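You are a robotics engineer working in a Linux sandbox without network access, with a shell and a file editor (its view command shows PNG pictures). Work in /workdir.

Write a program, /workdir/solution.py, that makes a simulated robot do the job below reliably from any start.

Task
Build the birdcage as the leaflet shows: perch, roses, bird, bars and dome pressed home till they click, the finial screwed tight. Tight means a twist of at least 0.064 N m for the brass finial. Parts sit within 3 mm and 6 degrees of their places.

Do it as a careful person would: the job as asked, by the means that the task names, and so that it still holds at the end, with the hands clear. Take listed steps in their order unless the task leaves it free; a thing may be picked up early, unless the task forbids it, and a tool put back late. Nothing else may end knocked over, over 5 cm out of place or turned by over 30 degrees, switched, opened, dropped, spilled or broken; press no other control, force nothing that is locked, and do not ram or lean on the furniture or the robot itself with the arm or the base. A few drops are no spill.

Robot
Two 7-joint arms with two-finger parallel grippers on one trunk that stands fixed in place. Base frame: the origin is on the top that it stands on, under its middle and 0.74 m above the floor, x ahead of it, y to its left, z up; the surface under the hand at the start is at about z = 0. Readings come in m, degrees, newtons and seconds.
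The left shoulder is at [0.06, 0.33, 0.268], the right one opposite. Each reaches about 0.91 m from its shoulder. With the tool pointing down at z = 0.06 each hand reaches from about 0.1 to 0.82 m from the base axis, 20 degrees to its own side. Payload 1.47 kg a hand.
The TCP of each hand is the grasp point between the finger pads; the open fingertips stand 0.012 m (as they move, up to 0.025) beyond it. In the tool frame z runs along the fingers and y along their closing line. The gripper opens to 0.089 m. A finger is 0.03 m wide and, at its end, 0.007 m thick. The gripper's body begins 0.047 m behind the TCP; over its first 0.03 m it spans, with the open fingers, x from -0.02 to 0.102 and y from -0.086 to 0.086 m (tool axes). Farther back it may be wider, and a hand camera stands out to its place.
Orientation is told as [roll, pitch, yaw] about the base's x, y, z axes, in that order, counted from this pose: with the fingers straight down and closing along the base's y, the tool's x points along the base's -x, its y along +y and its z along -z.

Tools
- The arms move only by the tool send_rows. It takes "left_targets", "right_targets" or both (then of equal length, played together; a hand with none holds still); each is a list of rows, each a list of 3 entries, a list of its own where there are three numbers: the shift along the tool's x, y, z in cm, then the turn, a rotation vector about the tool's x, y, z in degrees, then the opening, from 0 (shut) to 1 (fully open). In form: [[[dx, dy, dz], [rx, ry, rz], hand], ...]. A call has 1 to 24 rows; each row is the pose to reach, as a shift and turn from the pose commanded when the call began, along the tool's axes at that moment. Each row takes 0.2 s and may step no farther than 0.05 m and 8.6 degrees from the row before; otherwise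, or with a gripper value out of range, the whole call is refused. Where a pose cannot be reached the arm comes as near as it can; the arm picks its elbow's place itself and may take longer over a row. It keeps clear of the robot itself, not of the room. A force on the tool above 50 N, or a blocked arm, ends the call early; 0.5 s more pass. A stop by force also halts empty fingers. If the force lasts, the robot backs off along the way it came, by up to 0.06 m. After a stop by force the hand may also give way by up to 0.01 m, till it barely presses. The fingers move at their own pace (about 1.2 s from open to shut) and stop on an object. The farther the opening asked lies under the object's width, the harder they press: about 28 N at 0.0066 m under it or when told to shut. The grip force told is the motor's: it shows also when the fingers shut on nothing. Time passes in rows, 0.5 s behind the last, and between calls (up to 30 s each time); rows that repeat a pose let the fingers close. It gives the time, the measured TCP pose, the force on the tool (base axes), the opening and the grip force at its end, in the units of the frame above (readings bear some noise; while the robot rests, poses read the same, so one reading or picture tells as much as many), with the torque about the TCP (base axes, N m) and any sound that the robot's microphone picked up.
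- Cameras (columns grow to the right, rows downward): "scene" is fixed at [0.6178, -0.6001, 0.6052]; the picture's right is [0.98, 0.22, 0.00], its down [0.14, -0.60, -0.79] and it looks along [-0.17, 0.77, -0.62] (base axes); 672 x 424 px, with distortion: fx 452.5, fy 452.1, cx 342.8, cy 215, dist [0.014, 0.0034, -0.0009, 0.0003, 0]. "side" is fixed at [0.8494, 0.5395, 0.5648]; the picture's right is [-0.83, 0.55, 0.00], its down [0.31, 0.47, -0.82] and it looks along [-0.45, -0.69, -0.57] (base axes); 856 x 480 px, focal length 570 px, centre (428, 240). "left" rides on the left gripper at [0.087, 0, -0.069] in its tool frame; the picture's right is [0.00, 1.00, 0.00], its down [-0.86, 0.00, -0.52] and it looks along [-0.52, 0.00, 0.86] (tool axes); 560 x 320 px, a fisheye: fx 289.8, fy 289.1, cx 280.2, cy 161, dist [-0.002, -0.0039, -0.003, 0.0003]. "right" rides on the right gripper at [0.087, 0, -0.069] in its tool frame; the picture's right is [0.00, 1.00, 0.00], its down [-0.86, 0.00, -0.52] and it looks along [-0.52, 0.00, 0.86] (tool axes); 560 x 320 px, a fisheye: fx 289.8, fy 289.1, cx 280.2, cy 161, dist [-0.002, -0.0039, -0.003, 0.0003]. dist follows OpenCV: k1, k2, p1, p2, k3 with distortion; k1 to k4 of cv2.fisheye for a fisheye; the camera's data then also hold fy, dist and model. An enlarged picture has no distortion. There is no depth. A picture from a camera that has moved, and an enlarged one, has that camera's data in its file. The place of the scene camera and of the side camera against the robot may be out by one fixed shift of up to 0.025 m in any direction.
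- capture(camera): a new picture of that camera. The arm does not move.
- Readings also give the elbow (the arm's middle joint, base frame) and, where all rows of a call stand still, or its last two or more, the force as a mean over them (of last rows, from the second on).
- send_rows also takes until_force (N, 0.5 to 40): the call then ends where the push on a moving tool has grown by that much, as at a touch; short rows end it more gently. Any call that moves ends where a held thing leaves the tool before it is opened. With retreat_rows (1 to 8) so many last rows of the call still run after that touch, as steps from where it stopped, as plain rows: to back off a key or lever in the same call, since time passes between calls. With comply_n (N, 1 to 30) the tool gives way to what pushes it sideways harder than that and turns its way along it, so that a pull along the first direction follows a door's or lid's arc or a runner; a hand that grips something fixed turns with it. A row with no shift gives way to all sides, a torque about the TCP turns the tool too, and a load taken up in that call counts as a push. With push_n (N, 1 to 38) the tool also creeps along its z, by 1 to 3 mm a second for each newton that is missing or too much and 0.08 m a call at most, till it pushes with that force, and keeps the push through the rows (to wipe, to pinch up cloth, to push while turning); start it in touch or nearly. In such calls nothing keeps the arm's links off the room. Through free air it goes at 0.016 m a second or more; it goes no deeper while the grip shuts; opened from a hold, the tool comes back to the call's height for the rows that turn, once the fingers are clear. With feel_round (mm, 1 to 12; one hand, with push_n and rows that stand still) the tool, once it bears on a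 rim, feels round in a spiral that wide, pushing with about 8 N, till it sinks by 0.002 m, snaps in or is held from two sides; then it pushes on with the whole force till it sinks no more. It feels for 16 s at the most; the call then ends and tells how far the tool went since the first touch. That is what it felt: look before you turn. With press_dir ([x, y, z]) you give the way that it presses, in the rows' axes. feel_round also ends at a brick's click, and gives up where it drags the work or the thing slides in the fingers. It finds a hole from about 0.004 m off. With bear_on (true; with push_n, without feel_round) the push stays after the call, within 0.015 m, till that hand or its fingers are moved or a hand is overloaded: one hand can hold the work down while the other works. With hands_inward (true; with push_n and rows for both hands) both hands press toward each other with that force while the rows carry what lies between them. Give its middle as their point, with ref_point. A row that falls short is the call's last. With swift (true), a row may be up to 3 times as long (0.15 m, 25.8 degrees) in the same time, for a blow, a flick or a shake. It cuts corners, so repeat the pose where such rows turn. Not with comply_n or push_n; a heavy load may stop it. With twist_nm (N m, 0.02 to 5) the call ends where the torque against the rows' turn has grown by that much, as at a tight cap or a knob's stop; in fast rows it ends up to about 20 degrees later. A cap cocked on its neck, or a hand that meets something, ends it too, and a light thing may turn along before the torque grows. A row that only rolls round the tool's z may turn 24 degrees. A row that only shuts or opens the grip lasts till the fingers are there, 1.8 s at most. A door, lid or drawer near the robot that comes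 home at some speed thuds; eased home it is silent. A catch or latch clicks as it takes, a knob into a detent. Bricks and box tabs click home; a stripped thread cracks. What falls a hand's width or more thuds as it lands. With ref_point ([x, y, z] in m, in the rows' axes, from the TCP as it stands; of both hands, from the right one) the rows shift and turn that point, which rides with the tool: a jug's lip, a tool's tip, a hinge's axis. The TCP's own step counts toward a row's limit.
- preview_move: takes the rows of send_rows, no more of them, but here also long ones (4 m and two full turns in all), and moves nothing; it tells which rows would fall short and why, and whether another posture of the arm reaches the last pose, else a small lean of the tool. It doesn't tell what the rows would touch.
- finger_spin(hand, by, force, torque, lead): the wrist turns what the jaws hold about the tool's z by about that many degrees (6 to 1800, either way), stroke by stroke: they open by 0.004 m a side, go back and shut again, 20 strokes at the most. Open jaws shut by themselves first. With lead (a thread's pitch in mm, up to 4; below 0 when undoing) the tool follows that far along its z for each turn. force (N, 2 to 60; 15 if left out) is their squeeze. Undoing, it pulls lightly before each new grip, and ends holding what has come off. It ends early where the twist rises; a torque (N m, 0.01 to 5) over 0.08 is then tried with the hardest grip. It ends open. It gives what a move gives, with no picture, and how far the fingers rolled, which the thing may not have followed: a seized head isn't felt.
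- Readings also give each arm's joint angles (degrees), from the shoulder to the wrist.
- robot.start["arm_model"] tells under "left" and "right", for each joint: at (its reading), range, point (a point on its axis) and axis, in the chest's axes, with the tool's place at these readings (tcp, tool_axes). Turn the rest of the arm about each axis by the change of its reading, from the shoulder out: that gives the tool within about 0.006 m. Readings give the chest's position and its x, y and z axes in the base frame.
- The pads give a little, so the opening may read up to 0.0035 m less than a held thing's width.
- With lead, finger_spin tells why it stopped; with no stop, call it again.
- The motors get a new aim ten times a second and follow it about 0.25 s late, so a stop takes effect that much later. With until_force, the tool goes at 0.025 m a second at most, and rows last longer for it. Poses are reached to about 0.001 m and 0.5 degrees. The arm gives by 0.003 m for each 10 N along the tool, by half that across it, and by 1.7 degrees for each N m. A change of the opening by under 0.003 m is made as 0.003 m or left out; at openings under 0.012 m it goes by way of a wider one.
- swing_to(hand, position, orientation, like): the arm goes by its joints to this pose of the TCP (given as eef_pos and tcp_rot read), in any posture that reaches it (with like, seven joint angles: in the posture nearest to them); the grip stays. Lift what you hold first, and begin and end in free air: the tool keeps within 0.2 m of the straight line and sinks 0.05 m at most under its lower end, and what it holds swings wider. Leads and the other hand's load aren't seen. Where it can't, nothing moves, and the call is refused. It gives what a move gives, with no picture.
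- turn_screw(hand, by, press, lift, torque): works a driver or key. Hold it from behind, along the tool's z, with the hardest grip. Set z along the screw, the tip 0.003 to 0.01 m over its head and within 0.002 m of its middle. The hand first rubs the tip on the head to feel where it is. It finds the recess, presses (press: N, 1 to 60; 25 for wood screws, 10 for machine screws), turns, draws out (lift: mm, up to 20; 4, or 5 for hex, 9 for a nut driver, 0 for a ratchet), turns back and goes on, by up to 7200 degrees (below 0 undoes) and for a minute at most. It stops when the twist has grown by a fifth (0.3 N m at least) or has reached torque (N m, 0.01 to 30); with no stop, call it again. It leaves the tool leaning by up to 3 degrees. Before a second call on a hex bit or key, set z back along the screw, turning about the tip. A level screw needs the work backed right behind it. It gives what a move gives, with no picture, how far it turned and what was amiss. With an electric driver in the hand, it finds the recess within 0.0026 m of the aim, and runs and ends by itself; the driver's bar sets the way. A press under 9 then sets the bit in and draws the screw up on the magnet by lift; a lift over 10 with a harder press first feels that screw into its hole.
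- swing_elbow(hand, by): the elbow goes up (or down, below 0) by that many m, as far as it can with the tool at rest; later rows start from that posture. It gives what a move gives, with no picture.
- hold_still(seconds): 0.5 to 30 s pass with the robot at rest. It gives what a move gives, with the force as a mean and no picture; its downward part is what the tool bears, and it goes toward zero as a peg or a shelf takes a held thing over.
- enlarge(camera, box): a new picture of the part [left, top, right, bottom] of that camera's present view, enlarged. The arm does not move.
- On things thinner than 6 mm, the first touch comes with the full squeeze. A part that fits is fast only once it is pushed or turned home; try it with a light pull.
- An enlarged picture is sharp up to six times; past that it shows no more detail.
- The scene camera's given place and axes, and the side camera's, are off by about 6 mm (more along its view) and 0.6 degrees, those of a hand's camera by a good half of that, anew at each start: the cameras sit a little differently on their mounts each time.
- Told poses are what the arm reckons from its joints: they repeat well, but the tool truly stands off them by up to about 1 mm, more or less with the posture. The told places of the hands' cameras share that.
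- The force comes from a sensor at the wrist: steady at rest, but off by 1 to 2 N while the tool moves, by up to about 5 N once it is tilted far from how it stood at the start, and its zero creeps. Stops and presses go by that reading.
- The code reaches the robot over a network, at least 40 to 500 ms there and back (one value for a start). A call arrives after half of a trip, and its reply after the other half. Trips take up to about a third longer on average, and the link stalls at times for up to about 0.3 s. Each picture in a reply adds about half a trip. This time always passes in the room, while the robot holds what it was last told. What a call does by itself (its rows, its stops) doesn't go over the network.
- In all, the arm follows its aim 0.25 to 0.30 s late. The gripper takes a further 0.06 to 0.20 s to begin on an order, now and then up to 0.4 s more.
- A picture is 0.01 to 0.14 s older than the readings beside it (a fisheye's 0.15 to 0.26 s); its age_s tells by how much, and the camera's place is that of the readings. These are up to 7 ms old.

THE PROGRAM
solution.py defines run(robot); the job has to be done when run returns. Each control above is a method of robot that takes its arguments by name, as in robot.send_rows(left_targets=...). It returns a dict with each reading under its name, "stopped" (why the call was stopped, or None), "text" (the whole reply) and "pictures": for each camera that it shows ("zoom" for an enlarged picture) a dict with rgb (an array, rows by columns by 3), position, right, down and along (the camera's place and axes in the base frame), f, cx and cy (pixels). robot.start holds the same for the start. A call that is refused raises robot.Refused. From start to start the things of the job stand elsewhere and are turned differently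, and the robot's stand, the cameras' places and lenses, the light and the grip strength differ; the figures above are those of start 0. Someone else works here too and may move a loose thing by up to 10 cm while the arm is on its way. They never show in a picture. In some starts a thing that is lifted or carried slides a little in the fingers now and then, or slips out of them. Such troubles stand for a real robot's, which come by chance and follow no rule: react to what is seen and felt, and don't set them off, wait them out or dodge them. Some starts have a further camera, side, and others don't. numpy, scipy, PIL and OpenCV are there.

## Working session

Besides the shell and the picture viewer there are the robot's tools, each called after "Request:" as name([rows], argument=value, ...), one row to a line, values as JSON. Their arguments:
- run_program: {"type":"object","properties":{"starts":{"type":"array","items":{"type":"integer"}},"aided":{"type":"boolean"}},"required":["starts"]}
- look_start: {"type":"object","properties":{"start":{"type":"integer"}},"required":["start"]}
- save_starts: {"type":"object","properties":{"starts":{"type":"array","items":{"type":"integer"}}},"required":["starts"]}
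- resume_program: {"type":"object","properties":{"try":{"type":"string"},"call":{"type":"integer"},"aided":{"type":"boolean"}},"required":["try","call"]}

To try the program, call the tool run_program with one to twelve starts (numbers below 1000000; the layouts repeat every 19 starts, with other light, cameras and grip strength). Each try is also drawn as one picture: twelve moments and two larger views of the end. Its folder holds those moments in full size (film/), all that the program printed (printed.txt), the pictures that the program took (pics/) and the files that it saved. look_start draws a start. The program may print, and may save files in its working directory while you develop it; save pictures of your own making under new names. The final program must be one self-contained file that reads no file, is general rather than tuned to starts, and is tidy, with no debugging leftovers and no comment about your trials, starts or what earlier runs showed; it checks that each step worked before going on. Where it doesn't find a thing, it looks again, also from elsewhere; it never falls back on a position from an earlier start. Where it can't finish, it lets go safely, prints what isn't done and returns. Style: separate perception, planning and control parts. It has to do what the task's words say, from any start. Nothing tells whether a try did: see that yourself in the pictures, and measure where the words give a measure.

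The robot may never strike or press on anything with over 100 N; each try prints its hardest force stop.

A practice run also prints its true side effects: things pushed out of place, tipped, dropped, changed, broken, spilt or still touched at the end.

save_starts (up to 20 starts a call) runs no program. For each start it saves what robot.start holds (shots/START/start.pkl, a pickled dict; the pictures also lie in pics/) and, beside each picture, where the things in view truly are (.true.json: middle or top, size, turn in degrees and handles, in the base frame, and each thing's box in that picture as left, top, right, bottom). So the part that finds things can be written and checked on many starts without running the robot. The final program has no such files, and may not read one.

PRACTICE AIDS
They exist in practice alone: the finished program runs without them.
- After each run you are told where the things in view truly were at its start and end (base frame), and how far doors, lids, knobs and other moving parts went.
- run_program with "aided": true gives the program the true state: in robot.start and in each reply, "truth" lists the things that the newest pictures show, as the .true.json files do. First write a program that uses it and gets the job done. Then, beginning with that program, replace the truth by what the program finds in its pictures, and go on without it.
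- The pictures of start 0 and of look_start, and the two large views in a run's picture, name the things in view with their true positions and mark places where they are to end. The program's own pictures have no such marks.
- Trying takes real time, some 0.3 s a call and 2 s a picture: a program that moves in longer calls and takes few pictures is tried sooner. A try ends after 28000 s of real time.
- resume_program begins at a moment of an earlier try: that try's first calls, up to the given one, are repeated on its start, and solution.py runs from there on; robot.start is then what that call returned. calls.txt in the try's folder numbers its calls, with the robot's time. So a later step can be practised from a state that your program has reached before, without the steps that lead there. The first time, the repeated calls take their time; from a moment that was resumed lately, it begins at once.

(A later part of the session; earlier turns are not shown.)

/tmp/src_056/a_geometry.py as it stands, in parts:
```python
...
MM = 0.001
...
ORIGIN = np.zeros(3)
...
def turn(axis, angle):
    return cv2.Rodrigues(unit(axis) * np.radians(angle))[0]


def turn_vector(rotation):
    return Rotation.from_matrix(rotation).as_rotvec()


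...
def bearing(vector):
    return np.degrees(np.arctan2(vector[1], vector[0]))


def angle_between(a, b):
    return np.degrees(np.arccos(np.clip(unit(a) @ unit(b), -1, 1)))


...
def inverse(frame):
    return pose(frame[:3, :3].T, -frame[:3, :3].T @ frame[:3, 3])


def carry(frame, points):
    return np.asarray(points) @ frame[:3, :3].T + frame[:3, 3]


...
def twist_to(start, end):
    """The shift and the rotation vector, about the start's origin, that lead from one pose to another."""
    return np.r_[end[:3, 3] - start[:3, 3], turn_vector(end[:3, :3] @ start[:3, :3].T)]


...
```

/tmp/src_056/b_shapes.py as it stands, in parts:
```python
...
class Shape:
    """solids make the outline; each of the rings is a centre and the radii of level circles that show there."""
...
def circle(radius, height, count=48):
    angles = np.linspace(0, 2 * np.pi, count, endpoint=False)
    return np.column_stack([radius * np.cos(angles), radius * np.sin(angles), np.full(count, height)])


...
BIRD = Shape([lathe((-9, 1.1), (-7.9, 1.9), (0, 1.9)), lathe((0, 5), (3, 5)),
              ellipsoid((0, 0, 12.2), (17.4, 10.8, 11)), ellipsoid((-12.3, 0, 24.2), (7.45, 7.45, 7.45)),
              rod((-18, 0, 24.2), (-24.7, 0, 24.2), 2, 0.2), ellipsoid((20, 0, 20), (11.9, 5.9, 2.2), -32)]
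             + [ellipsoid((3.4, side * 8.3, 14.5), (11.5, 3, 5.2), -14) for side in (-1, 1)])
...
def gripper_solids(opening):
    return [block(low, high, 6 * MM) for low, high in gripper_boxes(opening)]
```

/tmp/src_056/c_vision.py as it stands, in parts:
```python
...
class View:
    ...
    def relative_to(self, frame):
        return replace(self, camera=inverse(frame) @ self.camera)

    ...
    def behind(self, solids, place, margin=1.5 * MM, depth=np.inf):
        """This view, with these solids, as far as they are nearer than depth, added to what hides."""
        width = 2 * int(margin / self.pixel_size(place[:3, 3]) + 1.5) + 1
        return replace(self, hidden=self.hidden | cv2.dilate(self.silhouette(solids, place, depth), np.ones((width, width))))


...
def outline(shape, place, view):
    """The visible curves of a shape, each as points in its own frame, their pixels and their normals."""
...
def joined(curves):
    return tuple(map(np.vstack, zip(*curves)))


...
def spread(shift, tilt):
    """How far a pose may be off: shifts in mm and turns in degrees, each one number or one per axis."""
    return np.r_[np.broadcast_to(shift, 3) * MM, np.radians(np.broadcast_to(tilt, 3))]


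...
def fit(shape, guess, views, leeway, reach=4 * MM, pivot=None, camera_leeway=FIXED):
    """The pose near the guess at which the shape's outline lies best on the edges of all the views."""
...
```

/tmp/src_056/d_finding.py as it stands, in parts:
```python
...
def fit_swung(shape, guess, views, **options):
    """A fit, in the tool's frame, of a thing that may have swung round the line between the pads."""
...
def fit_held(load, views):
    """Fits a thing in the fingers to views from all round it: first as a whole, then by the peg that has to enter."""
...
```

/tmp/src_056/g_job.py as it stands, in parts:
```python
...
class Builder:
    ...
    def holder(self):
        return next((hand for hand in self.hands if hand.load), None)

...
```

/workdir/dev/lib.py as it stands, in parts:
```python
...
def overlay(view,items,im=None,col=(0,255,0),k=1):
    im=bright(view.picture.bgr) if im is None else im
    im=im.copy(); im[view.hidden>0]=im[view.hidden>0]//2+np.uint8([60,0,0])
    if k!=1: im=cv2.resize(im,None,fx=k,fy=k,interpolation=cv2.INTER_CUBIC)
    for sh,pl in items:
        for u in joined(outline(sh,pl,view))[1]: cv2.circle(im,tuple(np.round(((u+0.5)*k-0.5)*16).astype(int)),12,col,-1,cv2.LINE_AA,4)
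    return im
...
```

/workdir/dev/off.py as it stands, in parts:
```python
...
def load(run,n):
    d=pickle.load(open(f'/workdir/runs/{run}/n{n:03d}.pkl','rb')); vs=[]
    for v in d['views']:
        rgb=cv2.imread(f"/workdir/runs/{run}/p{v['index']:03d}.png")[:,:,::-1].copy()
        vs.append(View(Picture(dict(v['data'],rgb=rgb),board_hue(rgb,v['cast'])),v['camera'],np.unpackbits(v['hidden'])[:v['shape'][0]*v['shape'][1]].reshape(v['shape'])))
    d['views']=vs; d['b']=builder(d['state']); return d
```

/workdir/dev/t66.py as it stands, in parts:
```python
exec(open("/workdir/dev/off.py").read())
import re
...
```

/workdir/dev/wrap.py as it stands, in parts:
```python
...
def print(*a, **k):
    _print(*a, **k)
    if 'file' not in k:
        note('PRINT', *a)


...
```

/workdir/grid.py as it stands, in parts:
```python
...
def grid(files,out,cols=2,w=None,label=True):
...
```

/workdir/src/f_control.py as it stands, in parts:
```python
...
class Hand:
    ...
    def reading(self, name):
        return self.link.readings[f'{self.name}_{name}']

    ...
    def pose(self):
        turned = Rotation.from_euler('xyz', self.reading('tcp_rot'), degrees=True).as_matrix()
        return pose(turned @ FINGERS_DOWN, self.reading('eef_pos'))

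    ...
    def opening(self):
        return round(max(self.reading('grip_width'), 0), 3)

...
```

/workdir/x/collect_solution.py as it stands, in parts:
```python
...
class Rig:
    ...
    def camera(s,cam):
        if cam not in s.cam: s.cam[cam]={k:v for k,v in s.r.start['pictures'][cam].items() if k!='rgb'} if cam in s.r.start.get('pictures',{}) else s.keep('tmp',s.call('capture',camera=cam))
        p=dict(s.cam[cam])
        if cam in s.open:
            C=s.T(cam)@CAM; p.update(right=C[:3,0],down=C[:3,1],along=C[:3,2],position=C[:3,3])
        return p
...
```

```bash
cd /workdir && cat dev/off.py; cat > dev/t70.py <<'E'
exec(open("/workdir/dev/off.py").read())
import re
from multiprocessing import Pool
def cases():
    for f in sorted(glob.glob('/workdir/runs/0*_start*/log.txt')):
        run=f.split('/')[3]
        if int(run[:3])<12: continue
        L=open(f,errors='ignore').read().splitlines()
        for i,l in enumerate(L):
            m=re.search(r' gauge bird .*\[(\d+)\]$',l)
            if not m: continue
            s=next((re.search(r' sight .*\[(\d+)\]$',x) for x in L[i+1:i+14] if ' sight ' in x),None)
            yield run,int(m[1]),s and int(s[1])
def yaw(a,b): return np.degrees(twist_to(np.eye(4),inverse(a)@b)[5])
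def one(c):
    run,n,sn=c
    try:
        d=load(run,n); hand=d['b'].holder(); op=hand.opening; S=gripper_solids(op)
        old=d['place']; out=[]
        vs=[]
        for v in d['views']:
            near=S[:4] if v.camera[1,3]>0 else S[4:8]
            vs.append(replace(v,hidden=np.zeros_like(v.hidden)).behind(near+S[8:],np.eye(4)))
        new=fit_held(hand.load,vs)
        txt=f"{run} {n:3d} op {op*1000:.0f} planned->old {yaw(hand.load.place,old):5.1f} | near-finger: yaw-old {yaw(old,new.place):5.1f} shift {np.linalg.norm(carry(old,-0.0045*Z)-carry(new.place,-0.0045*Z))/MM:.2f} tilt {angle_between(old[:3,2],new.place[:3,2]):.1f} score {new.score:.2f}"
        if sn:
            s=load(run,sn); h=s['b'].holder()
            t=[t for t in s['truth'].values() if 'bird' in t['name'] and 'leaf' not in t['name']]
            if t: txt+=f" | truth-old {(t[0]['yaw']-bearing((h.pose@old)[:3,0])+180)%360-180:5.1f}"
            v=s['views'][-1]; v=replace(v,hidden=np.zeros_like(v.hidden)).relative_to(h.pose).behind(S[:8],np.eye(4),0.5*MM)
            f=fit(BIRD,old,[v],spread(0.3,(0.5,0.5,6)),3*MM,carry(old,ORIGIN))
            txt+=f" | own {yaw(old,f.place):5.1f} {f.score:.2f}"
        return txt
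    except Exception as e: return f'{run} {n} {e!r}'
with Pool(8) as p:
    for t in p.imap(one,list(cases())): print(t)
E
nproc; OMP_NUM_THREADS=1 timeout 560 python3 dev/t70.py
```

```text
"""offline: rebuild a Builder from a state or note dump"""
exec(open("/workdir/dev/lib.py").read())
STOP_AT=99; RESUME=None; _p=print
exec(open('/workdir/dev/wrap.py').read()); print=_p
class Fake:
    Refused=Exception
    def __init__(s,start): s.start=start
def builder(st):
    if isinstance(st,str): st=pickle.load(open(st if st[0]=='/' else '/workdir/runs/'+st,'rb'))
    st=st.get('state',st); b=Builder(Fake(st['start'])); from_state(b,st); return b
def load(run,n):
    d=pickle.load(open(f'/workdir/runs/{run}/n{n:03d}.pkl','rb')); vs=[]
    for v in d['views']:
        rgb=cv2.imread(f"/workdir/runs/{run}/p{v['index']:03d}.png")[:,:,::-1].copy()
        vs.append(View(Picture(dict(v['data'],rgb=rgb),board_hue(rgb,v['cast'])),v['camera'],np.unpackbits(v['hidden'])[:v['shape'][0]*v['shape'][1]].reshape(v['shape'])))
    d['views']=vs; d['b']=builder(d['state']); return d
2
020_start18  15 op 21 planned->old   0.6 | near-finger: yaw-old   0.5 shift 0.01 tilt 0.1 score 0.96 | own   0.7 0.89
023_start10  21 op 21 planned->old   0.7 | near-finger: yaw-old  -1.2 shift 0.05 tilt 0.8 score 0.93 | own   0.4 0.86
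023_start18  22 op 22 planned->old  -0.6 | near-finger: yaw-old   0.5 shift 0.02 tilt 0.4 score 0.96 | own   0.7 0.85
024_start10  22 op 21 planned->old   0.2 | near-finger: yaw-old  -1.1 shift 0.03 tilt 0.8 score 0.96 | own   0.2 0.85
024_start7  22 op 21 planned->old  -0.2 | near-finger: yaw-old   0.3 shift 0.07 tilt 0.8 score 0.96 | own  -0.6 0.86
027_start33  37 op 21 planned->old  -2.0 | near-finger: yaw-old   1.0 shift 0.01 tilt 0.4 score 0.95 | own   1.5 0.87
027_start34  22 op 21 planned->old   0.7 | near-finger: yaw-old  -1.3 shift 0.05 tilt 0.5 score 0.92 | own  -1.1 0.83
028_start38  31 op 22 planned->old  -0.8 | near-finger: yaw-old   0.8 shift 0.01 tilt 0.6 score 0.95 | own   0.3 0.81
028_start41  22 op 22 planned->old  -1.9 | near-finger: yaw-old   0.6 shift 0.01 tilt 0.5 score 0.92 | own   1.0 0.86
028_start46  33 op 21 planned->old  -2.0 | near-finger: yaw-old   2.8 shift 0.01 tilt 1.0 score 0.96 | own   1.2 0.87
028_start47  32 op 21 planned->old   1.1 | near-finger: yaw-old   0.1 shift 0.03 tilt 0.2 score 0.96 | own   0.2 0.84
028_start51  22 op 22 planned->old  -2.9 | near-finger: yaw-old   0.8 shift 0.05 tilt 0.5 score 0.94 | own   0.0 0.84
029_start53  34 op 21 planned->old   0.9 | near-finger: yaw-old  -1.2 shift 0.02 tilt 0.5 score 0.97 | own  -1.9 0.84
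030_start57  22 op 21 planned->old   1.9 | near-finger: yaw-old  -1.9 shift 0.01 tilt 0.4 score 0.97 | own  -1.7 0.75
030_start59  25 op 22 planned->old  -1.1 | near-finger: yaw-old   1.3 shift 0.00 tilt 0.3 score 0.96 | own   1.1 0.85
030_start60  22 op 21 planned->old  -0.5 | near-finger: yaw-old   0.3 shift 0.02 tilt 0.5 score 0.96 | own   0.5 0.85
030_start62  22 op 22 planned->old  -2.3 | near-finger: yaw-old   0.1 shift 0.02 tilt 0.3 score 0.93 | own  -0.1 0.85
030_start65  32 op 22 planned->old   1.1 | near-finger: yaw-old  -1.1 shift 0.03 tilt 0.2 score 0.94 | own  -1.4 0.69
030_start66  22 op 22 planned->old  -1.1 | near-finger: yaw-old   0.9 shift 0.02 tilt 0.3 score 0.94 | own   0.4 0.79
030_start77  46 op 22 planned->old  -0.9 | near-finger: yaw-old   1.4 shift 0.02 tilt 0.8 score 0.96 | own   0.1 0.90
030_start82  24 op 22 planned->old  -0.3 | near-finger: yaw-old  -0.6 shift 0.02 tilt 0.3 score 0.95 | own  -0.3 0.80
031_start79  36 op 21 planned->old  -0.4 | near-finger: yaw-old  -0.1 shift 0.03 tilt 0.3 score 0.97
031_start79  41 op 22 planned->old   0.2 | near-finger: yaw-old  -0.8 shift 0.01 tilt 0.4 score 0.96 | own  -1.1 0.82
031_start87  58 op 21 planned->old   0.4 | near-finger: yaw-old  -0.8 shift 0.03 tilt 0.8 score 0.96 | own  -0.5 0.92
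031_start88  22 op 22 planned->old  -1.7 | near-finger: yaw-old  -0.8 shift 0.02 tilt 0.7 score 0.95 | own  -0.6 0.80
031_start89  33 op 22 planned->old  -2.0 | near-finger: yaw-old  -0.6 shift 0.02 tilt 0.5 score 0.96
031_start92  56 op 22 planned->old  -0.9 | near-finger: yaw-old   1.5 shift 0.03 tilt 1.0 score 0.94 | own   0.7 0.80
031_start93  40 op 22 planned->old   0.1 | near-finger: yaw-old   1.2 shift 0.03 tilt 0.8 score 0.95 | own  -0.1 0.87
031_start94  42 op 21 planned->old   0.3 | near-finger: yaw-old  -0.0 shift 0.01 tilt 0.3 score 0.95 | own   0.3 0.85
031_start96  31 op 22 planned->old  -0.7 | near-finger: yaw-old   1.1 shift 0.08 tilt 1.0 score 0.93 | own   2.4 0.27
032_start101  22 op 21 planned->old   0.5 | near-finger: yaw-old  -0.4 shift 0.01 tilt 0.3 score 0.97 | own   0.4 0.74
032_start104  22 op 21 planned->old   0.2 | near-finger: yaw-old   0.5 shift 0.04 tilt 0.4 score 0.96 | own  -0.7 0.89
032_start105  22 op 21 planned->old  -1.8 | near-finger: yaw-old   2.0 shift 0.03 tilt 0.5 score 0.95 | own   1.8 0.87
032_start107  40 op 21 planned->old  -1.8 | near-finger: yaw-old  -1.3 shift 0.03 tilt 0.6 score 0.97 | own  -1.0 0.83
032_start108  31 op 21 planned->old  -3.7 | near-finger: yaw-old   0.3 shift 0.04 tilt 0.5 score 0.88 | own  -3.0 0.87
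032_start111  52 op 21 planned->old  -0.2 | near-finger: yaw-old   0.7 shift 0.05 tilt 0.6 score 0.89 | own   0.1 0.80
032_start113  21 op 22 planned->old  -0.0 | near-finger: yaw-old  -1.1 shift 0.03 tilt 0.7 score 0.96 | own  -0.3 0.87
032_start95  22 op 22 planned->old   0.5 | near-finger: yaw-old  -1.4 shift 0.02 tilt 0.3 score 0.97 | own  -1.4 0.79
032_start99  22 op 21 planned->old  -1.2 | near-finger: yaw-old   1.1 shift 0.03 tilt 0.9 score 0.95 | own   1.0 0.88
035_start114  33 op 21 planned->old   2.5 | near-finger: yaw-old   1.4 shift 3.27 tilt 7.6 score 0.69 | own  -1.4 0.87
035_start115  39 op 21 planned->old   2.0 | near-finger: yaw-old   0.0 shift 0.04 tilt 0.9 score 0.95 | own  -2.2 0.88
035_start116  33 op 22 planned->old  -1.6 | near-finger: yaw-old   1.5 shift 0.06 tilt 0.4 score 0.93 | own   1.0 0.82
035_start117  22 op 21 planned->old   0.3 | near-finger: yaw-old  -0.3 shift 0.02 tilt 0.2 score 0.94 | own  -0.2 0.81
035_start118  32 op 22 planned->old   0.3 | near-finger: yaw-old   0.1 shift 0.04 tilt 1.0 score 0.88 | own  -0.9 0.91
035_start119  22 op 22 planned->old  -2.2 | near-finger: yaw-old  -0.2 shift 0.06 tilt 0.5 score 0.96 | own  -0.2 0.77
035_start120  22 op 22 planned->old  -1.6 | near-finger: yaw-old   2.0 shift 0.02 tilt 0.8 score 0.96 | own   0.3 0.79
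035_start122  22 op 22 planned->old   1.7 | near-finger: yaw-old  -2.0 shift 0.02 tilt 0.3 score 0.91 | own  -1.4 0.86
035_start125  40 op 22 planned->old  -0.9 | near-finger: yaw-old   1.5 shift 0.01 tilt 0.8 score 0.96 | own  -0.3 0.81
035_start131  30 op 21 planned->old  -2.3 | near-finger: yaw-old   1.0 shift 0.01 tilt 0.9 score 0.96 | own   0.2 0.86
036_start133  22 op 22 planned->old   2.0 | near-finger: yaw-old  -1.9 shift 0.02 tilt 0.4 score 0.94 | own  -2.3 0.79
036_start134  26 op 22 planned->old   1.6 | near-finger: yaw-old  -0.2 shift 0.03 tilt 0.8 score 0.96 | own  -1.1 0.89
036_start135  26 op 21 planned->old  -1.8 | near-finger: yaw-old   0.8 shift 0.01 tilt 0.3 score 0.94 | own   1.2 0.86
036_start136  37 op 22 planned->old  -2.0 | near-finger: yaw-old   2.8 shift 0.04 tilt 1.3 score 0.95 | own   0.3 0.68
036_start137  21 op 22 planned->old  -0.4 | near-finger: yaw-old   0.3 shift 0.04 tilt 0.7 score 0.95 | own  -0.1 0.91
036_start138  22 op 22 planned->old  -2.7 | near-finger: yaw-old   0.9 shift 0.03 tilt 0.3 score 0.95 | own  -0.2 0.82
036_start139  22 op 22 planned->old   0.0 | near-finger: yaw-old   0.9 shift 0.02 tilt 0.5 score 0.95 | own  -0.1 0.79
036_start140  22 op 22 planned->old  -2.6 | near-finger: yaw-old   1.8 shift 0.01 tilt 0.4 score 0.94 | own  -1.3 0.79
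036_start141  22 op 22 planned->old   1.6 | near-finger: yaw-old  -1.8 shift 0.02 tilt 0.4 score 0.90 | own  -2.3 0.83
036_start142  22 op 21 planned->old   0.1 | near-finger: yaw-old  -0.5 shift 0.02 tilt 0.2 score 0.95 | own  -0.1 0.89
036_start143  26 op 21 planned->old  -2.0 | near-finger: yaw-old   2.7 shift 0.02 tilt 1.2 score 0.96 | own   2.3 0.85
036_start144  27 op 21 planned->old  -0.4 | near-finger: yaw-old   0.3 shift 0.01 tilt 0.5 score 0.95 | own  -0.8 0.84
042_start145  22 op 21 planned->old   2.5 | near-finger: yaw-old  -4.5 shift 0.04 tilt 1.0 score 0.95 | own  -2.0 0.84
042_start146  22 op 21 planned->old   0.5 | near-finger: yaw-old  -0.4 shift 0.04 tilt 0.5 score 0.97 | own  -0.6 0.86
042_start147  27 op 22 planned->old  -0.3 | near-finger: yaw-old  -0.6 shift 0.05 tilt 0.6 score 0.94 | own  -0.2 0.81
042_start148  22 op 21 planned->old   0.1 | near-finger: yaw-old  -0.4 shift 0.03 tilt 0.6 score 0.96 | own  -0.1 0.81
042_start149  26 op 22 planned->old  -0.2 | near-finger: yaw-old   1.1 shift 0.03 tilt 0.8 score 0.92 | own  -0.3 0.84
042_start150  22 op 21 planned->old   1.0 | near-finger: yaw-old  -1.3 shift 0.00 tilt 0.2 score 0.95 | own  -2.2 0.81
042_start151  21 op 21 planned->old  -1.3 | near-finger: yaw-old   2.0 shift 0.01 tilt 0.4 score 0.95 | own   0.0 0.92
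042_start152  22 op 22 planned->old  -1.3 | near-finger: yaw-old   0.6 shift 0.02 tilt 0.3 score 0.94 | own   1.0 0.78
042_start153  26 op 22 planned->old  -1.8 | near-finger: yaw-old   2.5 shift 0.05 tilt 1.1 score 0.94 | own  -0.4 0.88
042_start154  26 op 21 planned->old  -1.3 | near-finger: yaw-old   0.8 shift 0.01 tilt 0.9 score 0.96 | own   0.9 0.81
042_start155  32 op 21 planned->old  -0.9 | near-finger: yaw-old   1.3 shift 0.01 tilt 0.4 score 0.96 | own   0.4 0.91
042_start156  21 op 21 planned->old  -0.0 | near-finger: yaw-old   0.2 shift 0.02 tilt 0.8 score 0.94 | own  -1.1 0.93
050_start157  22 op 22 planned->old  -0.5 | near-finger: yaw-old  -0.9 shift 0.06 tilt 0.7 score 0.95 | own  -0.2 0.81
050_start158  22 op 21 planned->old  -1.0 | near-finger: yaw-old   3.2 shift 0.01 tilt 3.3 score 0.76 | own  -3.1 0.15
050_start159  26 op 21 planned->old  -0.4 | near-finger: yaw-old   1.3 shift 0.02 tilt 0.4 score 0.96 | own   1.0 0.89
050_start160  25 op 21 planned->old  -0.2 | near-finger: yaw-old   0.6 shift 0.01 tilt 0.7 score 0.96 | own  -0.7 0.90
050_start161  24 op 22 planned->old  -0.0 | near-finger: yaw-old  -0.0 shift 0.03 tilt 0.6 score 0.96 | own  -1.1 0.90
050_start162  22 op 22 planned->old   0.7 | near-finger: yaw-old  -2.3 shift 0.04 tilt 1.0 score 0.97 | own  -1.3 0.83
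050_start163  32 op 21 planned->old  -0.2 | near-finger: yaw-old   0.7 shift 0.02 tilt 0.7 score 0.95 | own  -0.1 0.80
050_start164  32 op 21 planned->old   0.6 | near-finger: yaw-old  -0.6 shift 0.01 tilt 0.7 score 0.94 | own   1.8 0.87
050_start165  22 op 21 planned->old  -2.2 | near-finger: yaw-old   0.6 shift 0.02 tilt 0.4 score 0.96 | own  -1.1 0.84
050_start166  22 op 22 planned->old  -3.0 | near-finger: yaw-old   0.8 shift 0.01 tilt 0.5 score 0.95 | own   0.4 0.12
050_start166  24 op 20 planned->old  -3.1 | near-finger: yaw-old  -0.1 shift 0.04 tilt 0.2 score 0.95 | own   4.9 0.37
050_start167  22 op 22 planned->old  -2.3 | near-finger: yaw-old   1.8 shift 0.02 tilt 0.8 score 0.89 | own   1.5 0.79
050_start168  22 op 21 planned->old   0.7 | near-finger: yaw-old   0.1 shift 0.02 tilt 0.4 score 0.90 | own  -0.9 0.81
058_start192  22 op 22 planned->old  -1.9 | near-finger: yaw-old   1.7 shift 0.01 tilt 0.1 score 0.96 | truth-old   6.0 | own   5.1 0.84
```

```bash
cd /workdir && cat > dev/t71.py <<'E'
exec(open("/workdir/dev/off.py").read())
ims=[]
for run,n,sn in (('058_start192',22,23),('050_start166',24,25),('050_start158',22,23),('031_start96',31,32)):
    d=load(run,n); hand=d['b'].holder(); S=gripper_solids(hand.opening); old=d['place']
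    s=load(run,sn); h=s['b'].holder()
    print(run,np.degrees(turn_vector(old[:3,:3]@hand.load.place[:3,:3].T)).round(1),old[:3,3]/MM,'\n',old[:3,:3].round(3),h.reading('tcp_rot'),h.reading('grip_width'))
    v=s['views'][-1]; v=replace(v,hidden=np.zeros_like(v.hidden)).relative_to(h.pose).behind(S[:8],np.eye(4),0.5*MM)
    f=fit(BIRD,old,[v],spread(0.3,(0.5,0.5,6)),3*MM,carry(old,ORIGIN))
    v.picture.bgr=v.picture.rgb[:,:,::-1].copy()
    im=overlay(v,[(BIRD,old)],k=3,col=(0,0,255)); 
    for u in joined(outline(BIRD,f.place,v))[1]: cv2.circle(im,tuple(np.round(((u+0.5)*3-0.5)*16).astype(int)),16,(0,255,0),-1,cv2.LINE_AA,4)
    H=im.shape[0]; ims.append(im[int(H*0.68):,int(H*0.25):int(H*0.75)])
grid(ims,'/workdir/v/b.png',2,640)
E
python3 dev/t71.py
```

```text
058_start192 [-0.2  0.1  1.9] [ 1.6708  0.0127 33.7436] 
 [[-1.    -0.03  -0.003]
 [-0.03   1.    -0.001]
 [ 0.003 -0.001 -1.   ]] [0.1, -0.2, 91.7] 0.0212
050_start166 [-0.4 -1.3  3.1] [ 4.1247  0.1745 37.7135] 
 [[-0.994 -0.108  0.001]
 [-0.108  0.994 -0.012]
 [ 0.    -0.012 -1.   ]] [-0.4, 0.1, 96.5] 0.0191
050_start158 [5.2 1.9 1. ] [-4.2053 -1.0755 32.4063] 
 [[ 0.999  0.015 -0.038]
 [ 0.018 -0.996  0.088]
 [-0.037 -0.089 -0.995]] [4.8, -2.1, -89.5] 0.0211
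031_start96 [0.2 0.4 0.7] [ 2.3997 -0.0687 34.9833] 
 [[-1.    -0.014 -0.007]
 [-0.014  1.     0.001]
 [ 0.007  0.001 -1.   ]] [0.0, -0.4, 91.3] 0.0217
```

View /workdir/v/b.png

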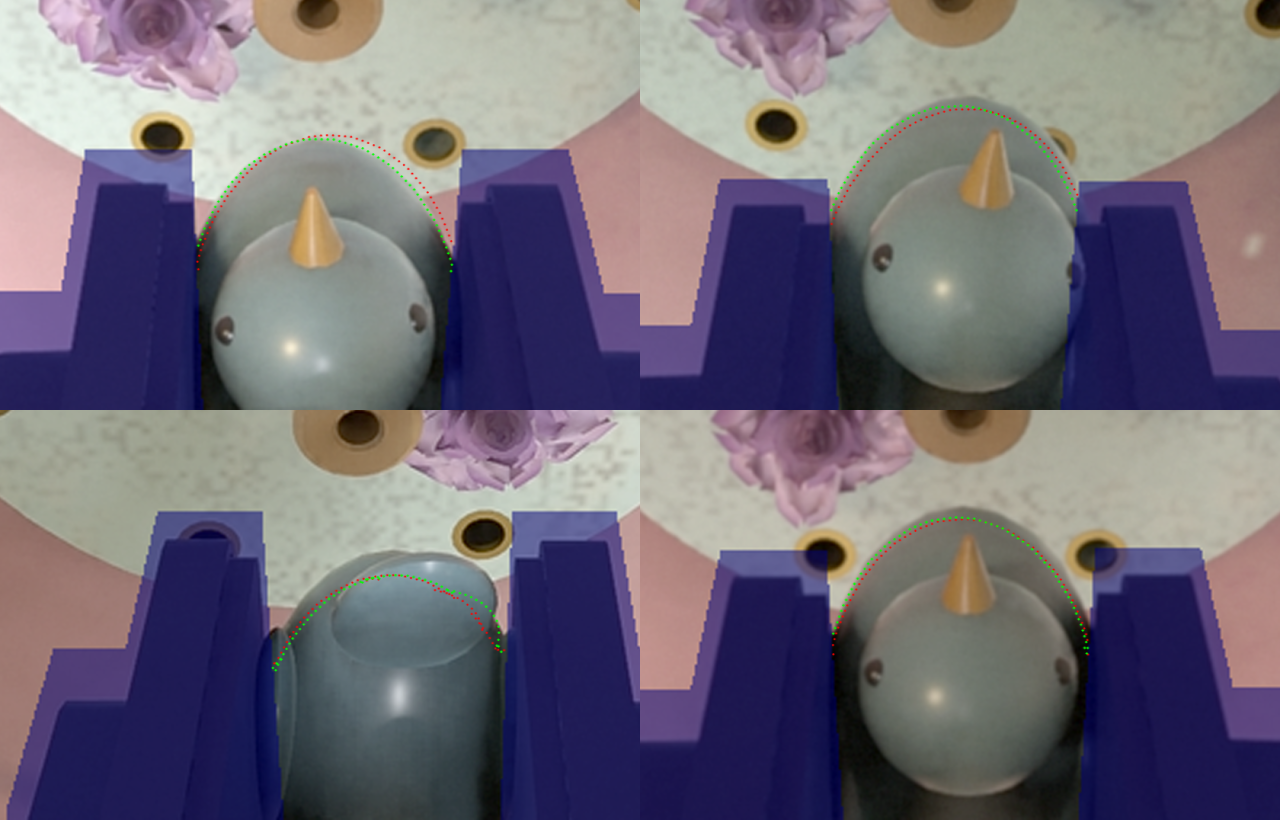

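```bash
cd /workdir && cat > dev/t72.py <<'E'
exec(open("/workdir/dev/off.py").read())
ims=[]
for run,n,sn,ang in (('058_start192',22,23,6),('050_start166',24,25,-8)):
    d=load(run,n); hand=d['b'].holder(); S=gripper_solids(hand.opening); old=d['place']
    vs=[replace(v,hidden=np.zeros_like(v.hidden)).behind((S[:4] if v.camera[1,3]>0 else S[4:8])+S[8:],np.eye(4)) for v in d['views']]
    first=fit_swung(BIRD,hand.load.place,vs,camera_leeway=spread(1,0.1))
    print(run,np.degrees(twist_to(np.eye(4),inverse(old)@first.place)[3:]),first.score,first.camera_error[:3,3]/MM)
    for v in vs:
        v=replace(v,camera=v.camera@first.camera_error)
        v.picture.bgr=v.picture.rgb[:,:,::-1].copy()
        im=overlay(v,[(BIRD,first.place)],k=2,col=(0,0,255))
        for u in joined(outline(BIRD,old@pose(turn(Z,ang)),v))[1]: cv2.circle(im,tuple(np.round(((u+0.5)*2-0.5)*16).astype(int)),16,(0,255,0),-1,cv2.LINE_AA,4)
        H=im.shape[0]; ims.append(im[int(H*0.2):int(H*0.82),int(H*0.2):int(H*0.82)])
grid(ims,'/workdir/v/b.png',3,480)
E
python3 dev/t72.py; W=200 ./L 050_start166 | grep -n -A22 "gauge bird" | head -60
```

```text
058_start192 [-0.127  -0.0293  1.719 ] 0.91543305 [ 1.161  -0.0259  0.0467]
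050_start166 [ 0.133  -0.2263 -0.1062] 0.9005882 [-0.8721  0.334  -0.7228]
84: 271 442.6 63 gauge bird 0.9437288 [ 1.08 0.21 0.8 -0.33 1.23 2.96] [ 0.0052 -0.0106 0.0198 0. 0. 0. ] [022]
85- 278 453.9 65 sight 0.9873468 [-0.0051 0.0131 -0.2745 0.3117 0.1031 0.0106] [023]
86- 278 453.9 65 ready
87- 280 458.9 65 peck [0. 0. 0.] 4.36 [-0.8 0.8 3.4] [ 0.23 -0.46 4.64]
88- 283 462.7 65 peck [0. 0. 0.] -1.64 [-0.3 0.2 0.5] [ 0.23 -0.16 10.64]
89- 286 466.5 65 peck [0.6 0. 0. ] -2.04 [-0.7 0.3 0.4] [ 0.63 -0.06 11.04]
90- 289 471.0 65 peck [-0.6 0. 0. ] 4.06 [-0.9 1.2 4.4] [-0.57 -0.26 4.94]
91- 292 475.4 65 peck [0.3 0.5196 0. ] 4.26 [-0.7 1.1 4.2] [ 0.43 -0.06 4.74]
92- 295 478.9 65 peck [-0.3 -0.5196 0. ] -2.44 [ 0. -0.1 0.3] [-0.07 -0.86 11.44]
93- 298 483.4 65 peck [-0.3 0.5196 0. ] 4.26 [-0.8 1. 3.7] [0.43 0.24 4.74]
94- 301 486.9 65 peck [ 0.3 -0.5196 0. ] -2.84 [-0.5 0.6 0.6] [ 0.23 -1.16 11.84]
95- 304 490.4 65 peck [1.3 0. 0. ] -3.04 [0. 0.1 0.5] [ 1.13 -0.36 12.04]
96- 307 495.3 65 peck [-1.3 0. 0. ] 4.06 [-0.8 0.9 1.2] [-1.27 -0.66 4.94]
97- 310 498.7 65 peck [0.65 1.13 0. ] -2.64 [-0.4 0.1 0.2] [ 0.83 0.24 11.64]
98- 313 502.1 65 peck [-0.65 -1.13 0. ] -3.04 [ 0. -0.1 0.2] [-0.07 -1.46 12.04]
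99- 316 506.6 65 peck [-0.65 1.13 0. ] 4.26 [0.3 0. 4. ] [-0.37 0.04 4.74]
100- 319 510.1 65 peck [ 0.65 -1.13 0. ] -2.64 [-0.3 0.2 0.6] [ 1.03 -1.46 11.64]
101- 321 511.8 65 
102- 321 511.8 65 PRINT The bird did not find its seat.
103- 321 511.8 65 step 3
104: 332 528.8 66 gauge bird 0.9437271 [-0.03 -0.02 2.89 -0.41 -1.34 3.12] [ 0.0012 -0.0101 0.0175 0.0001 0. 0. ] [024]
105- 339 539.7 67 sight 0.9882569 [ 0.247 -0.632 0.0274 0.0668 -0.0434 -0.0382] [025]
106- 339 539.7 67 ready
107- 341 544.5 67 peck [0. 0. 0.] 1.294 [-0.2 0.6 0. ] [ 0.03 -0.28 7.71]
108- 344 549.0 67 peck [0. 0. 0.] 5.994 [ 0. -0.1 0. ] [0.13 0.02 3.01]
109- 345 550.1 68 press [-0.1 -0.2 0.5] [ 0.3 -0.1 -1. 0.0113 -0.0994 0.0002]
110- 346 551.1 68 press [-0.2 0.1 2.4] [ 0.4 -0.2 -1.1 0.01 -0.1 0. ]
111- 347 552.1 68 press [ 0.3 -0.3 4. ] [ 0. 0.1 -1.1 -0.08 -0.21 0. ]
112- 348 553.2 68 press [-0.2 0.1 5.8] [ 0. 0.1 -1.2 -0.08 -0.21 0. ]
113- 349 554.4 68 press [ 0.4 -0.3 7.1] [ 0. 0.1 -1.2 -0.08 -0.21 0. ]
114- 350 555.4 68 press [-0.1 0.3 8.9] [ 0. 0.1 -1.2 -0.08 -0.21 0. ]
115- 351 556.4 68 press [ 0.6 -0.2 10. ] [-0.2 0.2 -1.3 -0.16 -0.32 0. ]
116- 352 557.5 68 press [ 0.1 0.2 11.7] [-0.1 0. -1.3 0. 0. 0. ]
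117- 353 558.5 68 press [ 0.5 0.1 13.1] [-0.2 0. -1.3 -0.09 -0.11 0. ]
118- 354 559.6 68 press [ 0. 0.5 14.9] [-0.2 -0.1 -1.4 -0.09 -0.11 0. ]
119- 355 560.6 68 send_rows None ['heard: snap'] 
120- 355 560.6 68 press [ 1.2 -0.7 14. ] [-0.3 0.4 -2.3 -0.19 -0.12 0. ]
121- 356 562.2 68 pressed True [-0.5687 0.8154 0.8059]
122- 358 564.9 68 step 4
123- 363 571.8 68 inspect bar True 0.6774 [ 0.3464 -0.2151 0.0745] [0.0029 0.0016 1. ] [026]
124- 363 571.8 68 pick right 1 True [ 0.3466 -0.2151 0.1354] [-0.0029 -0.0016 -1. ] 0.024
125- 367 579.1 69 inspect bar True 0.6774 [ 0.3448 -0.215 0.0749] [0.0093 0.0023 1. ] [027]
126- 371 585.6 69 grasp 0 0.0121 27.9 [-0.4 1.1 -0.3]
```

View /workdir/v/b.png

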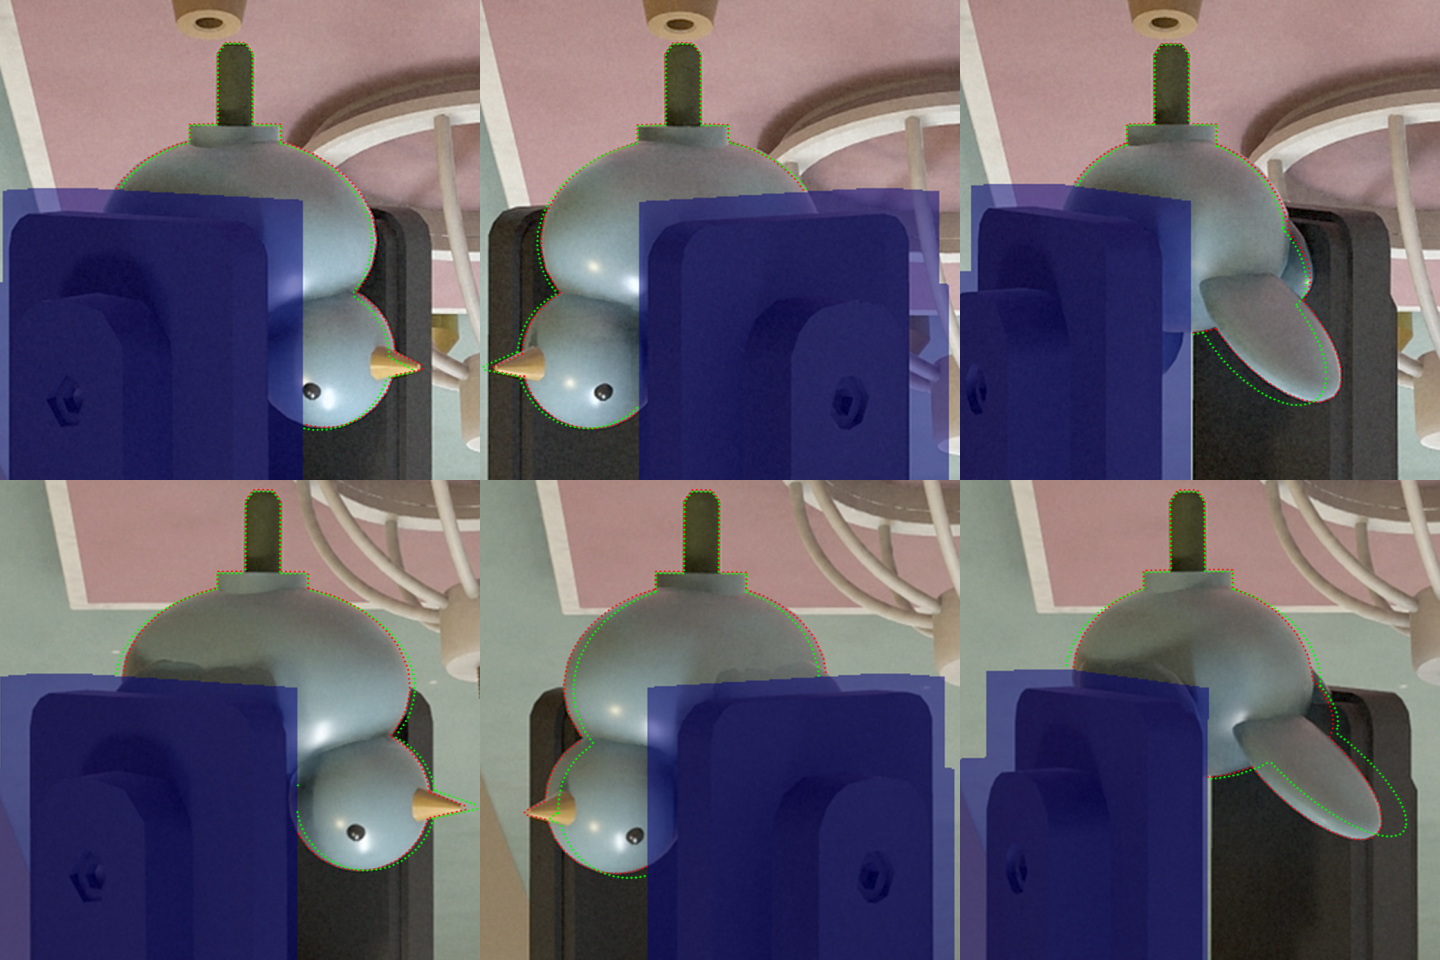

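```bash
cd /workdir && sed -n 1,62p src/b_shapes.py | grep -n "class Shape" -A34; cat > dev/t73.py <<'E'
exec(open("/workdir/dev/t70.py").read().split("def one")[0])
def one(c):
    run,n,sn=c
    if not sn: return None
    d=load(run,n); hand=d['b'].holder(); S=gripper_solids(hand.opening)
    vs=[replace(v,hidden=np.zeros_like(v.hidden)).behind((S[:4] if v.camera[1,3]>0 else S[4:8])+S[8:],np.eye(4)) for v in d['views']]
    new=fit_held(hand.load,vs).place
    s=load(run,sn); h=s['b'].holder()
    v=s['views'][-1]; v=replace(v,hidden=np.zeros_like(v.hidden)).relative_to(h.pose).behind(S[:8],np.eye(4),0.5*MM)
    head=new[0,0]<0
    out=[]
    for solids in ([3,4] if head else [5], [4] if head else [5], range(8)):
        sh=Shape([BIRD.solids[i]/MM for i in solids])
        for lee in (spread((2,0.2,2),(0.5,3,8)),spread((2,0.2,2),(2,3,8))):
            f=fit(sh,new,[v],lee,3*MM,carry(new,ORIGIN)); out+=[yaw(new,f.place),f.score]
    return run,head,out
with Pool(2) as p: R=[r for r in p.imap(one,list(cases())) if r]
pickle.dump(R,open('/tmp/t73.pkl','wb'))
for head in (True,False):
    A=np.array([r[2] for r in R if r[1]==head]); print('head' if head else 'tail',len(A),'median',np.median(A,0).round(2),'mad',(1.48*np.median(np.abs(A-np.median(A,0)),0)).round(2))
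for r in R:
    if np.abs(r[2][::2]).max()>2.2 or min(r[2][1::2])<0.4: print(r[0],r[1],np.round(r[2],1))
E
OMP_NUM_THREADS=1 timeout 570 python3 dev/t73.py
```

```text
8:class Shape:
9-    """solids make the outline; each of the rings is a centre and the radii of level circles that show there."""
10-
11-    def __init__(self, solids, rings=(), known_by_rings=False):
12-        self.solids = [np.asarray(solid) * MM for solid in solids]
13-        self.rings = [(np.array(centre) * MM, np.array(radii) * MM) for centre, *radii in rings]
14-        self.known_by_rings = known_by_rings
15-        points = np.vstack(self.solids)
16-        self.middle = (points.min(0) + points.max(0)) / 2
17-        self.radius = np.linalg.norm(points - self.middle, axis=1).max()
18-        self.cloud = thinned(points, 2 * MM)
19-        self.outlined = lambda points: True
20-
21-    def partly(self, outlined):
22-        """This shape, outlined only at the points that pass a test."""
23-        part = copy.copy(self)
24-        part.outlined = outlined
25-        return part
26-
27-
28-def thinned(points, spacing):
29-    return points[np.unique(np.round(points / spacing), axis=0, return_index=True)[1]]
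30-
31-
32-def circle(radius, height, count=48):
33-    angles = np.linspace(0, 2 * np.pi, count, endpoint=False)
34-    return np.column_stack([radius * np.cos(angles), radius * np.sin(angles), np.full(count, height)])
35-
36-
37-def lathe(*profile, count=48):
38-    """A convex solid of revolution through these (height, radius) pairs."""
39-    heights, radii = np.array(profile, float).T
40-    levels = np.union1d(heights, np.arange(heights[0], heights[-1], 4))
41-    return np.vstack([circle(np.interp(z, heights, radii), z, count) for z in levels])
42-
head 44 median [-0.01  0.8   0.08  0.8  -0.37  0.48 -0.37  0.48 -0.35  0.86 -0.31  0.86] mad [0.8  0.05 0.6  0.05 1.31 0.03 1.31 0.02 0.84 0.05 0.86 0.05]
tail 41 median [-0.22  0.53 -0.26  0.53 -0.22  0.53 -0.26  0.53 -0.06  0.83 -0.02  0.83] mad [0.66 0.03 0.78 0.04 0.66 0.03 0.78 0.04 0.56 0.05 0.49 0.05]
032_start108 True [-1.9  0.7 -1.4  0.7 -1.7  0.4 -1.3  0.5 -4.3  0.9 -4.1  0.9]
035_start114 True [ 2.7  0.5  1.3  0.6  3.   0.5  2.2  0.5 -3.5  0.9 -2.8  0.9]
035_start122 False [2.7 0.4 2.5 0.4 2.7 0.4 2.5 0.4 0.9 0.9 0.6 0.9]
036_start140 True [ 4.3  0.7 -0.2  0.8  1.6  0.5  1.   0.5 -1.9  0.8 -1.7  0.8]
042_start151 True [-0.9  0.9 -0.1  0.9 -2.3  0.5 -2.1  0.5 -2.6  0.9 -1.5  0.9]
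050_start158 False [-7.2  0.6 -6.5  0.6 -7.2  0.6 -6.5  0.6 -2.4  0.6 -1.9  0.6]
050_start163 False [ 0.2  0.4  0.2  0.4  0.2  0.4  0.2  0.4  0.   0.8 -0.2  0.7]
050_start165 True [-0.9  0.8 -0.4  0.8 -2.5  0.5 -2.2  0.5 -2.1  0.8 -2.2  0.8]
058_start192 True [4.1 0.9 4.4 0.9 2.8 0.5 2.6 0.5 4.4 0.8 4.5 0.8]
```

```bash
cd /workdir && awk '{print $4,$5,$6}' runs/057_start182/calls.txt | sort | uniq -c; awk '$2>470 && $2<900' runs/057_start182/calls.txt | tr -s ' ' | awk '{printf "%s:%d:%s ", $1,$2,substr($4,1,2)}'
```

```text
     18 capture  
    166 enlarge  
    148 hold_still  
    617 send_rows  
    200 swing_to  
258:472:sw 259:473:ho 260:473:ca 261:473:en 262:473:en 263:475:sw 264:476:ho 265:476:ca 266:476:en 267:476:en 268:479:sw 269:480:ho 270:480:ca 271:480:en 272:481:en 273:484:sw 274:485:sw 275:487:ho 276:487:ca 277:487:en 278:487:en 279:488:sw 280:490:ho 281:490:ca 282:490:en 283:490:en 284:492:sw 285:494:ho 286:494:ca 287:494:en 288:494:en 289:502:sw 290:505:sw 291:510:se 292:511:se 293:512:se 294:514:se 295:517:se 296:520:sw 297:521:ho 298:521:en 299:522:se 300:525:sw 301:527:se 302:528:ho 303:528:en 304:534:se 305:535:sw 306:536:ho 307:537:en 308:538:se 309:541:se 310:542:se 311:544:se 312:545:se 313:546:se 314:548:se 315:553:se 316:555:sw 317:556:se 318:561:se 319:562:se 320:563:se 321:565:se 322:567:se 323:572:sw 324:573:ho 325:573:en 326:576:sw 327:577:ho 328:577:en 329:583:se 330:585:sw 331:586:ho 332:587:en 333:588:se 334:591:se 335:592:se 336:593:se 337:594:se 338:596:se 339:597:se 340:599:se 341:600:sw 342:605:se 343:606:se 344:607:se 345:609:se 346:611:se 347:613:sw 348:614:ho 349:614:en 350:617:sw 351:618:ho 352:618:en 353:620:se 354:625:sw 355:626:se 356:627:ho 357:627:en 358:629:se 359:631:se 360:633:se 361:635:se 362:636:se 363:638:se 364:639:se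 365:640:se 366:642:se 367:647:sw 368:649:se 369:652:sw 370:654:ho 371:654:en 372:655:se 373:658:sw 374:660:se 375:661:ho 376:661:en 377:664:sw 378:665:ho 379:665:en 380:669:sw 381:671:sw 382:672:ho 383:672:en 384:675:sw 385:676:se 386:677:ho 387:678:en 388:680:se 389:683:se 390:684:se 391:685:se 392:686:se 393:687:se 394:688:se 395:689:se 396:690:se 397:691:se 398:692:se 399:694:se 400:696:se 401:702:sw 402:703:ho 403:703:en 404:706:se 405:709:sw 406:710:ho 407:710:en 408:711:se 409:714:se 410:715:se 411:718:se 412:719:se 413:721:sw 414:724:se 415:726:sw 416:727:ho 417:727:ca 418:727:en 419:727:en 420:729:sw 421:730:ho 422:730:ca 423:730:en 424:730:en 425:733:sw 426:734:ho 427:734:ca 428:734:en 429:734:en 430:737:sw 431:739:sw 432:740:ho 433:740:ca 434:740:en 435:741:en 436:742:sw 437:743:ho 438:743:ca 439:744:en 440:744:en 441:746:sw 442:747:ho 443:747:ca 444:748:en 445:748:en 446:758:se 447:761:sw 448:764:sw 449:765:ho 450:765:en 451:767:se 452:771:sw 453:773:ho 454:773:en 455:774:se 456:776:se 457:778:se 458:780:se 459:781:se 460:783:se 461:787:sw 462:790:sw 463:791:ho 464:791:en 465:792:ho 466:792:en 467:794:se 468:797:se 469:799:se 470:800:se 471:801:se 472:803:se 473:806:sw 474:808:se 475:812:sw 476:815:sw 477:817:ho 478:817:en 479:820:sw 480:821:ho 481:821:en 482:824:sw 483:825:ho 484:825:en 485:829:sw 486:831:sw 487:832:ho 488:832:en 489:835:sw 490:836:ho 491:836:en 492:839:se 493:841:se 494:842:se 495:844:se 496:845:se 497:846:se 498:847:se 499:848:se 500:849:se 501:850:se 502:851:se 503:852:se 504:853:se 505:854:se 506:855:se 507:857:se 508:858:se 509:860:se 510:862:se 511:865:sw 512:866:ho 513:866:en 514:868:se 515:874:sw 516:875:ho 517:875:en 518:876:se 519:879:se 520:881:se 521:882:se 522:884:se 523:884:se 524:887:se 525:892:sw 526:895:sw 527:897:ho 528:897:en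 
```

```bash
cd /workdir && cat > solution.py <<'E'
import cv2, pickle
def run(robot):
    print(robot.start['text'])
    pickle.dump({k: v for k, v in robot.start.items() if k != 'pictures'}, open('at.pkl', 'wb'))
    for c in ('scene', 'side', 'right', 'left'):
        try:
            cv2.imwrite(f'v_{c}.png', robot.capture(camera=c)['pictures'][c]['rgb'][:, :, ::-1])
        except robot.Refused as e:
            print(e)
E
```

```text
(no output)
```

Request:
resume_program(try="057_start182", call=413)

```text
start 182: the program ran to its end; ended at 726 s after 4 calls; force stops 0; side effects: none; picture: runs/059_start182/film.png
truly, at the start (base frame, m): green cage ring middle [0.475, -0.205, 0.024], turned 90.0 degrees; turned perch middle [0.264, -0.098, 0.008], turned -8.0 degrees; china bluebird middle [0.541, 0.19, 0.021], turned 91.0 degrees; mauve paper rose middle [0.553, 0.056, 0.022], turned -163.0 degrees; mauve paper rose middle [0.385, 0.098, 0.022], turned -106.0 degrees; cage bar middle [0.345, -0.125, 0.076], turned 90.0 degrees; cage bar middle [0.345, -0.17, 0.076], turned 90.0 degrees; cage bar middle [0.345, -0.215, 0.076], turned 90.0 degrees; cage bar middle [0.345, -0.26, 0.076], turned 90.0 degrees; cage bar middle [0.345, 0.125, 0.076], turned 90.0 degrees; cage bar middle [0.345, 0.17, 0.076], turned 90.0 degrees; cage bar middle [0.345, 0.215, 0.076], turned 90.0 degrees; cage bar middle [0.345, 0.26, 0.076], turned 90.0 degrees; wire dome middle [0.46, 0.205, 0.05], turned 90.0 degrees; brass finial middle [0.547, 0.259, 0.025], turned 11.0 degrees; green cage plinth middle [0.38, 0.0, 0.02], turned 90.0 degrees
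truly, at the end (base frame, m): green cage ring middle [0.475, -0.205, 0.024], turned 90.0 degrees; turned perch middle [0.38, 0.0, 0.043], turned 56.0 degrees; china bluebird middle [0.545, 0.194, 0.021], turned 103.0 degrees; mauve paper rose middle [0.4, -0.021, 0.03], turned 151.0 degrees; mauve paper rose middle [0.4, 0.021, 0.032], turned 164.0 degrees; cage bar middle [0.345, -0.125, 0.076], turned 90.0 degrees; cage bar middle [0.345, -0.17, 0.076], turned 90.0 degrees; cage bar middle [0.345, -0.215, 0.076], turned 90.0 degrees; cage bar middle [0.345, -0.26, 0.076], turned 90.0 degrees; cage bar middle [0.345, 0.125, 0.076], turned 90.0 degrees; cage bar middle [0.345, 0.17, 0.076], turned 90.0 degrees; cage bar middle [0.345, 0.215, 0.076], turned 90.0 degrees; cage bar middle [0.345, 0.26, 0.076], turned 90.0 degrees; wire dome middle [0.46, 0.205, 0.05], turned 90.0 degrees; brass finial middle [0.547, 0.259, 0.025], turned 11.0 degrees; pink project board middle [0.43, 0.0, 0.014], turned 90.0 degrees
time_s: 724.7
left_eef_pos: [0.4636, 0.0851, 0.1117]
left_tcp_rot: [-0.3, 0.4, 74.3]
left_ft_force: [1.0, 0.7, 0.0]
left_ft_torque: [-0.11, 0.13, -0.01]
left_grip_width: 0.0
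left_gripper_force: 20.9
left_joint angles: [49.8, 9.9, -19.0, 126.2, 5.0, 44.2, -78.2]
left_elbow: [0.1371, 0.2651, 0.5479]
right_eef_pos: [0.4198, -0.4199, 0.3003]
right_tcp_rot: [-0.2, 0.0, -120.1]
right_ft_force: [-0.7, 0.6, 0.2]
right_ft_torque: [-0.07, -0.12, -0.01]
right_grip_width: 0.0889
right_gripper_force: 0.0
right_joint angles: [36.2, -29.0, -40.4, 125.0, -18.5, 78.7, -56.6]
right_elbow: [-0.006, -0.4211, 0.5438]
chest position: [0.0, -0.0001, 0.2681]
chest axes: [[1.0, 0.0, 0.0], [0.0, 1.0, 0.0], [0.0, 0.0, 1.0]]
hardest press of base, trunk or arm so far: 43 N
stops so far: 1
```

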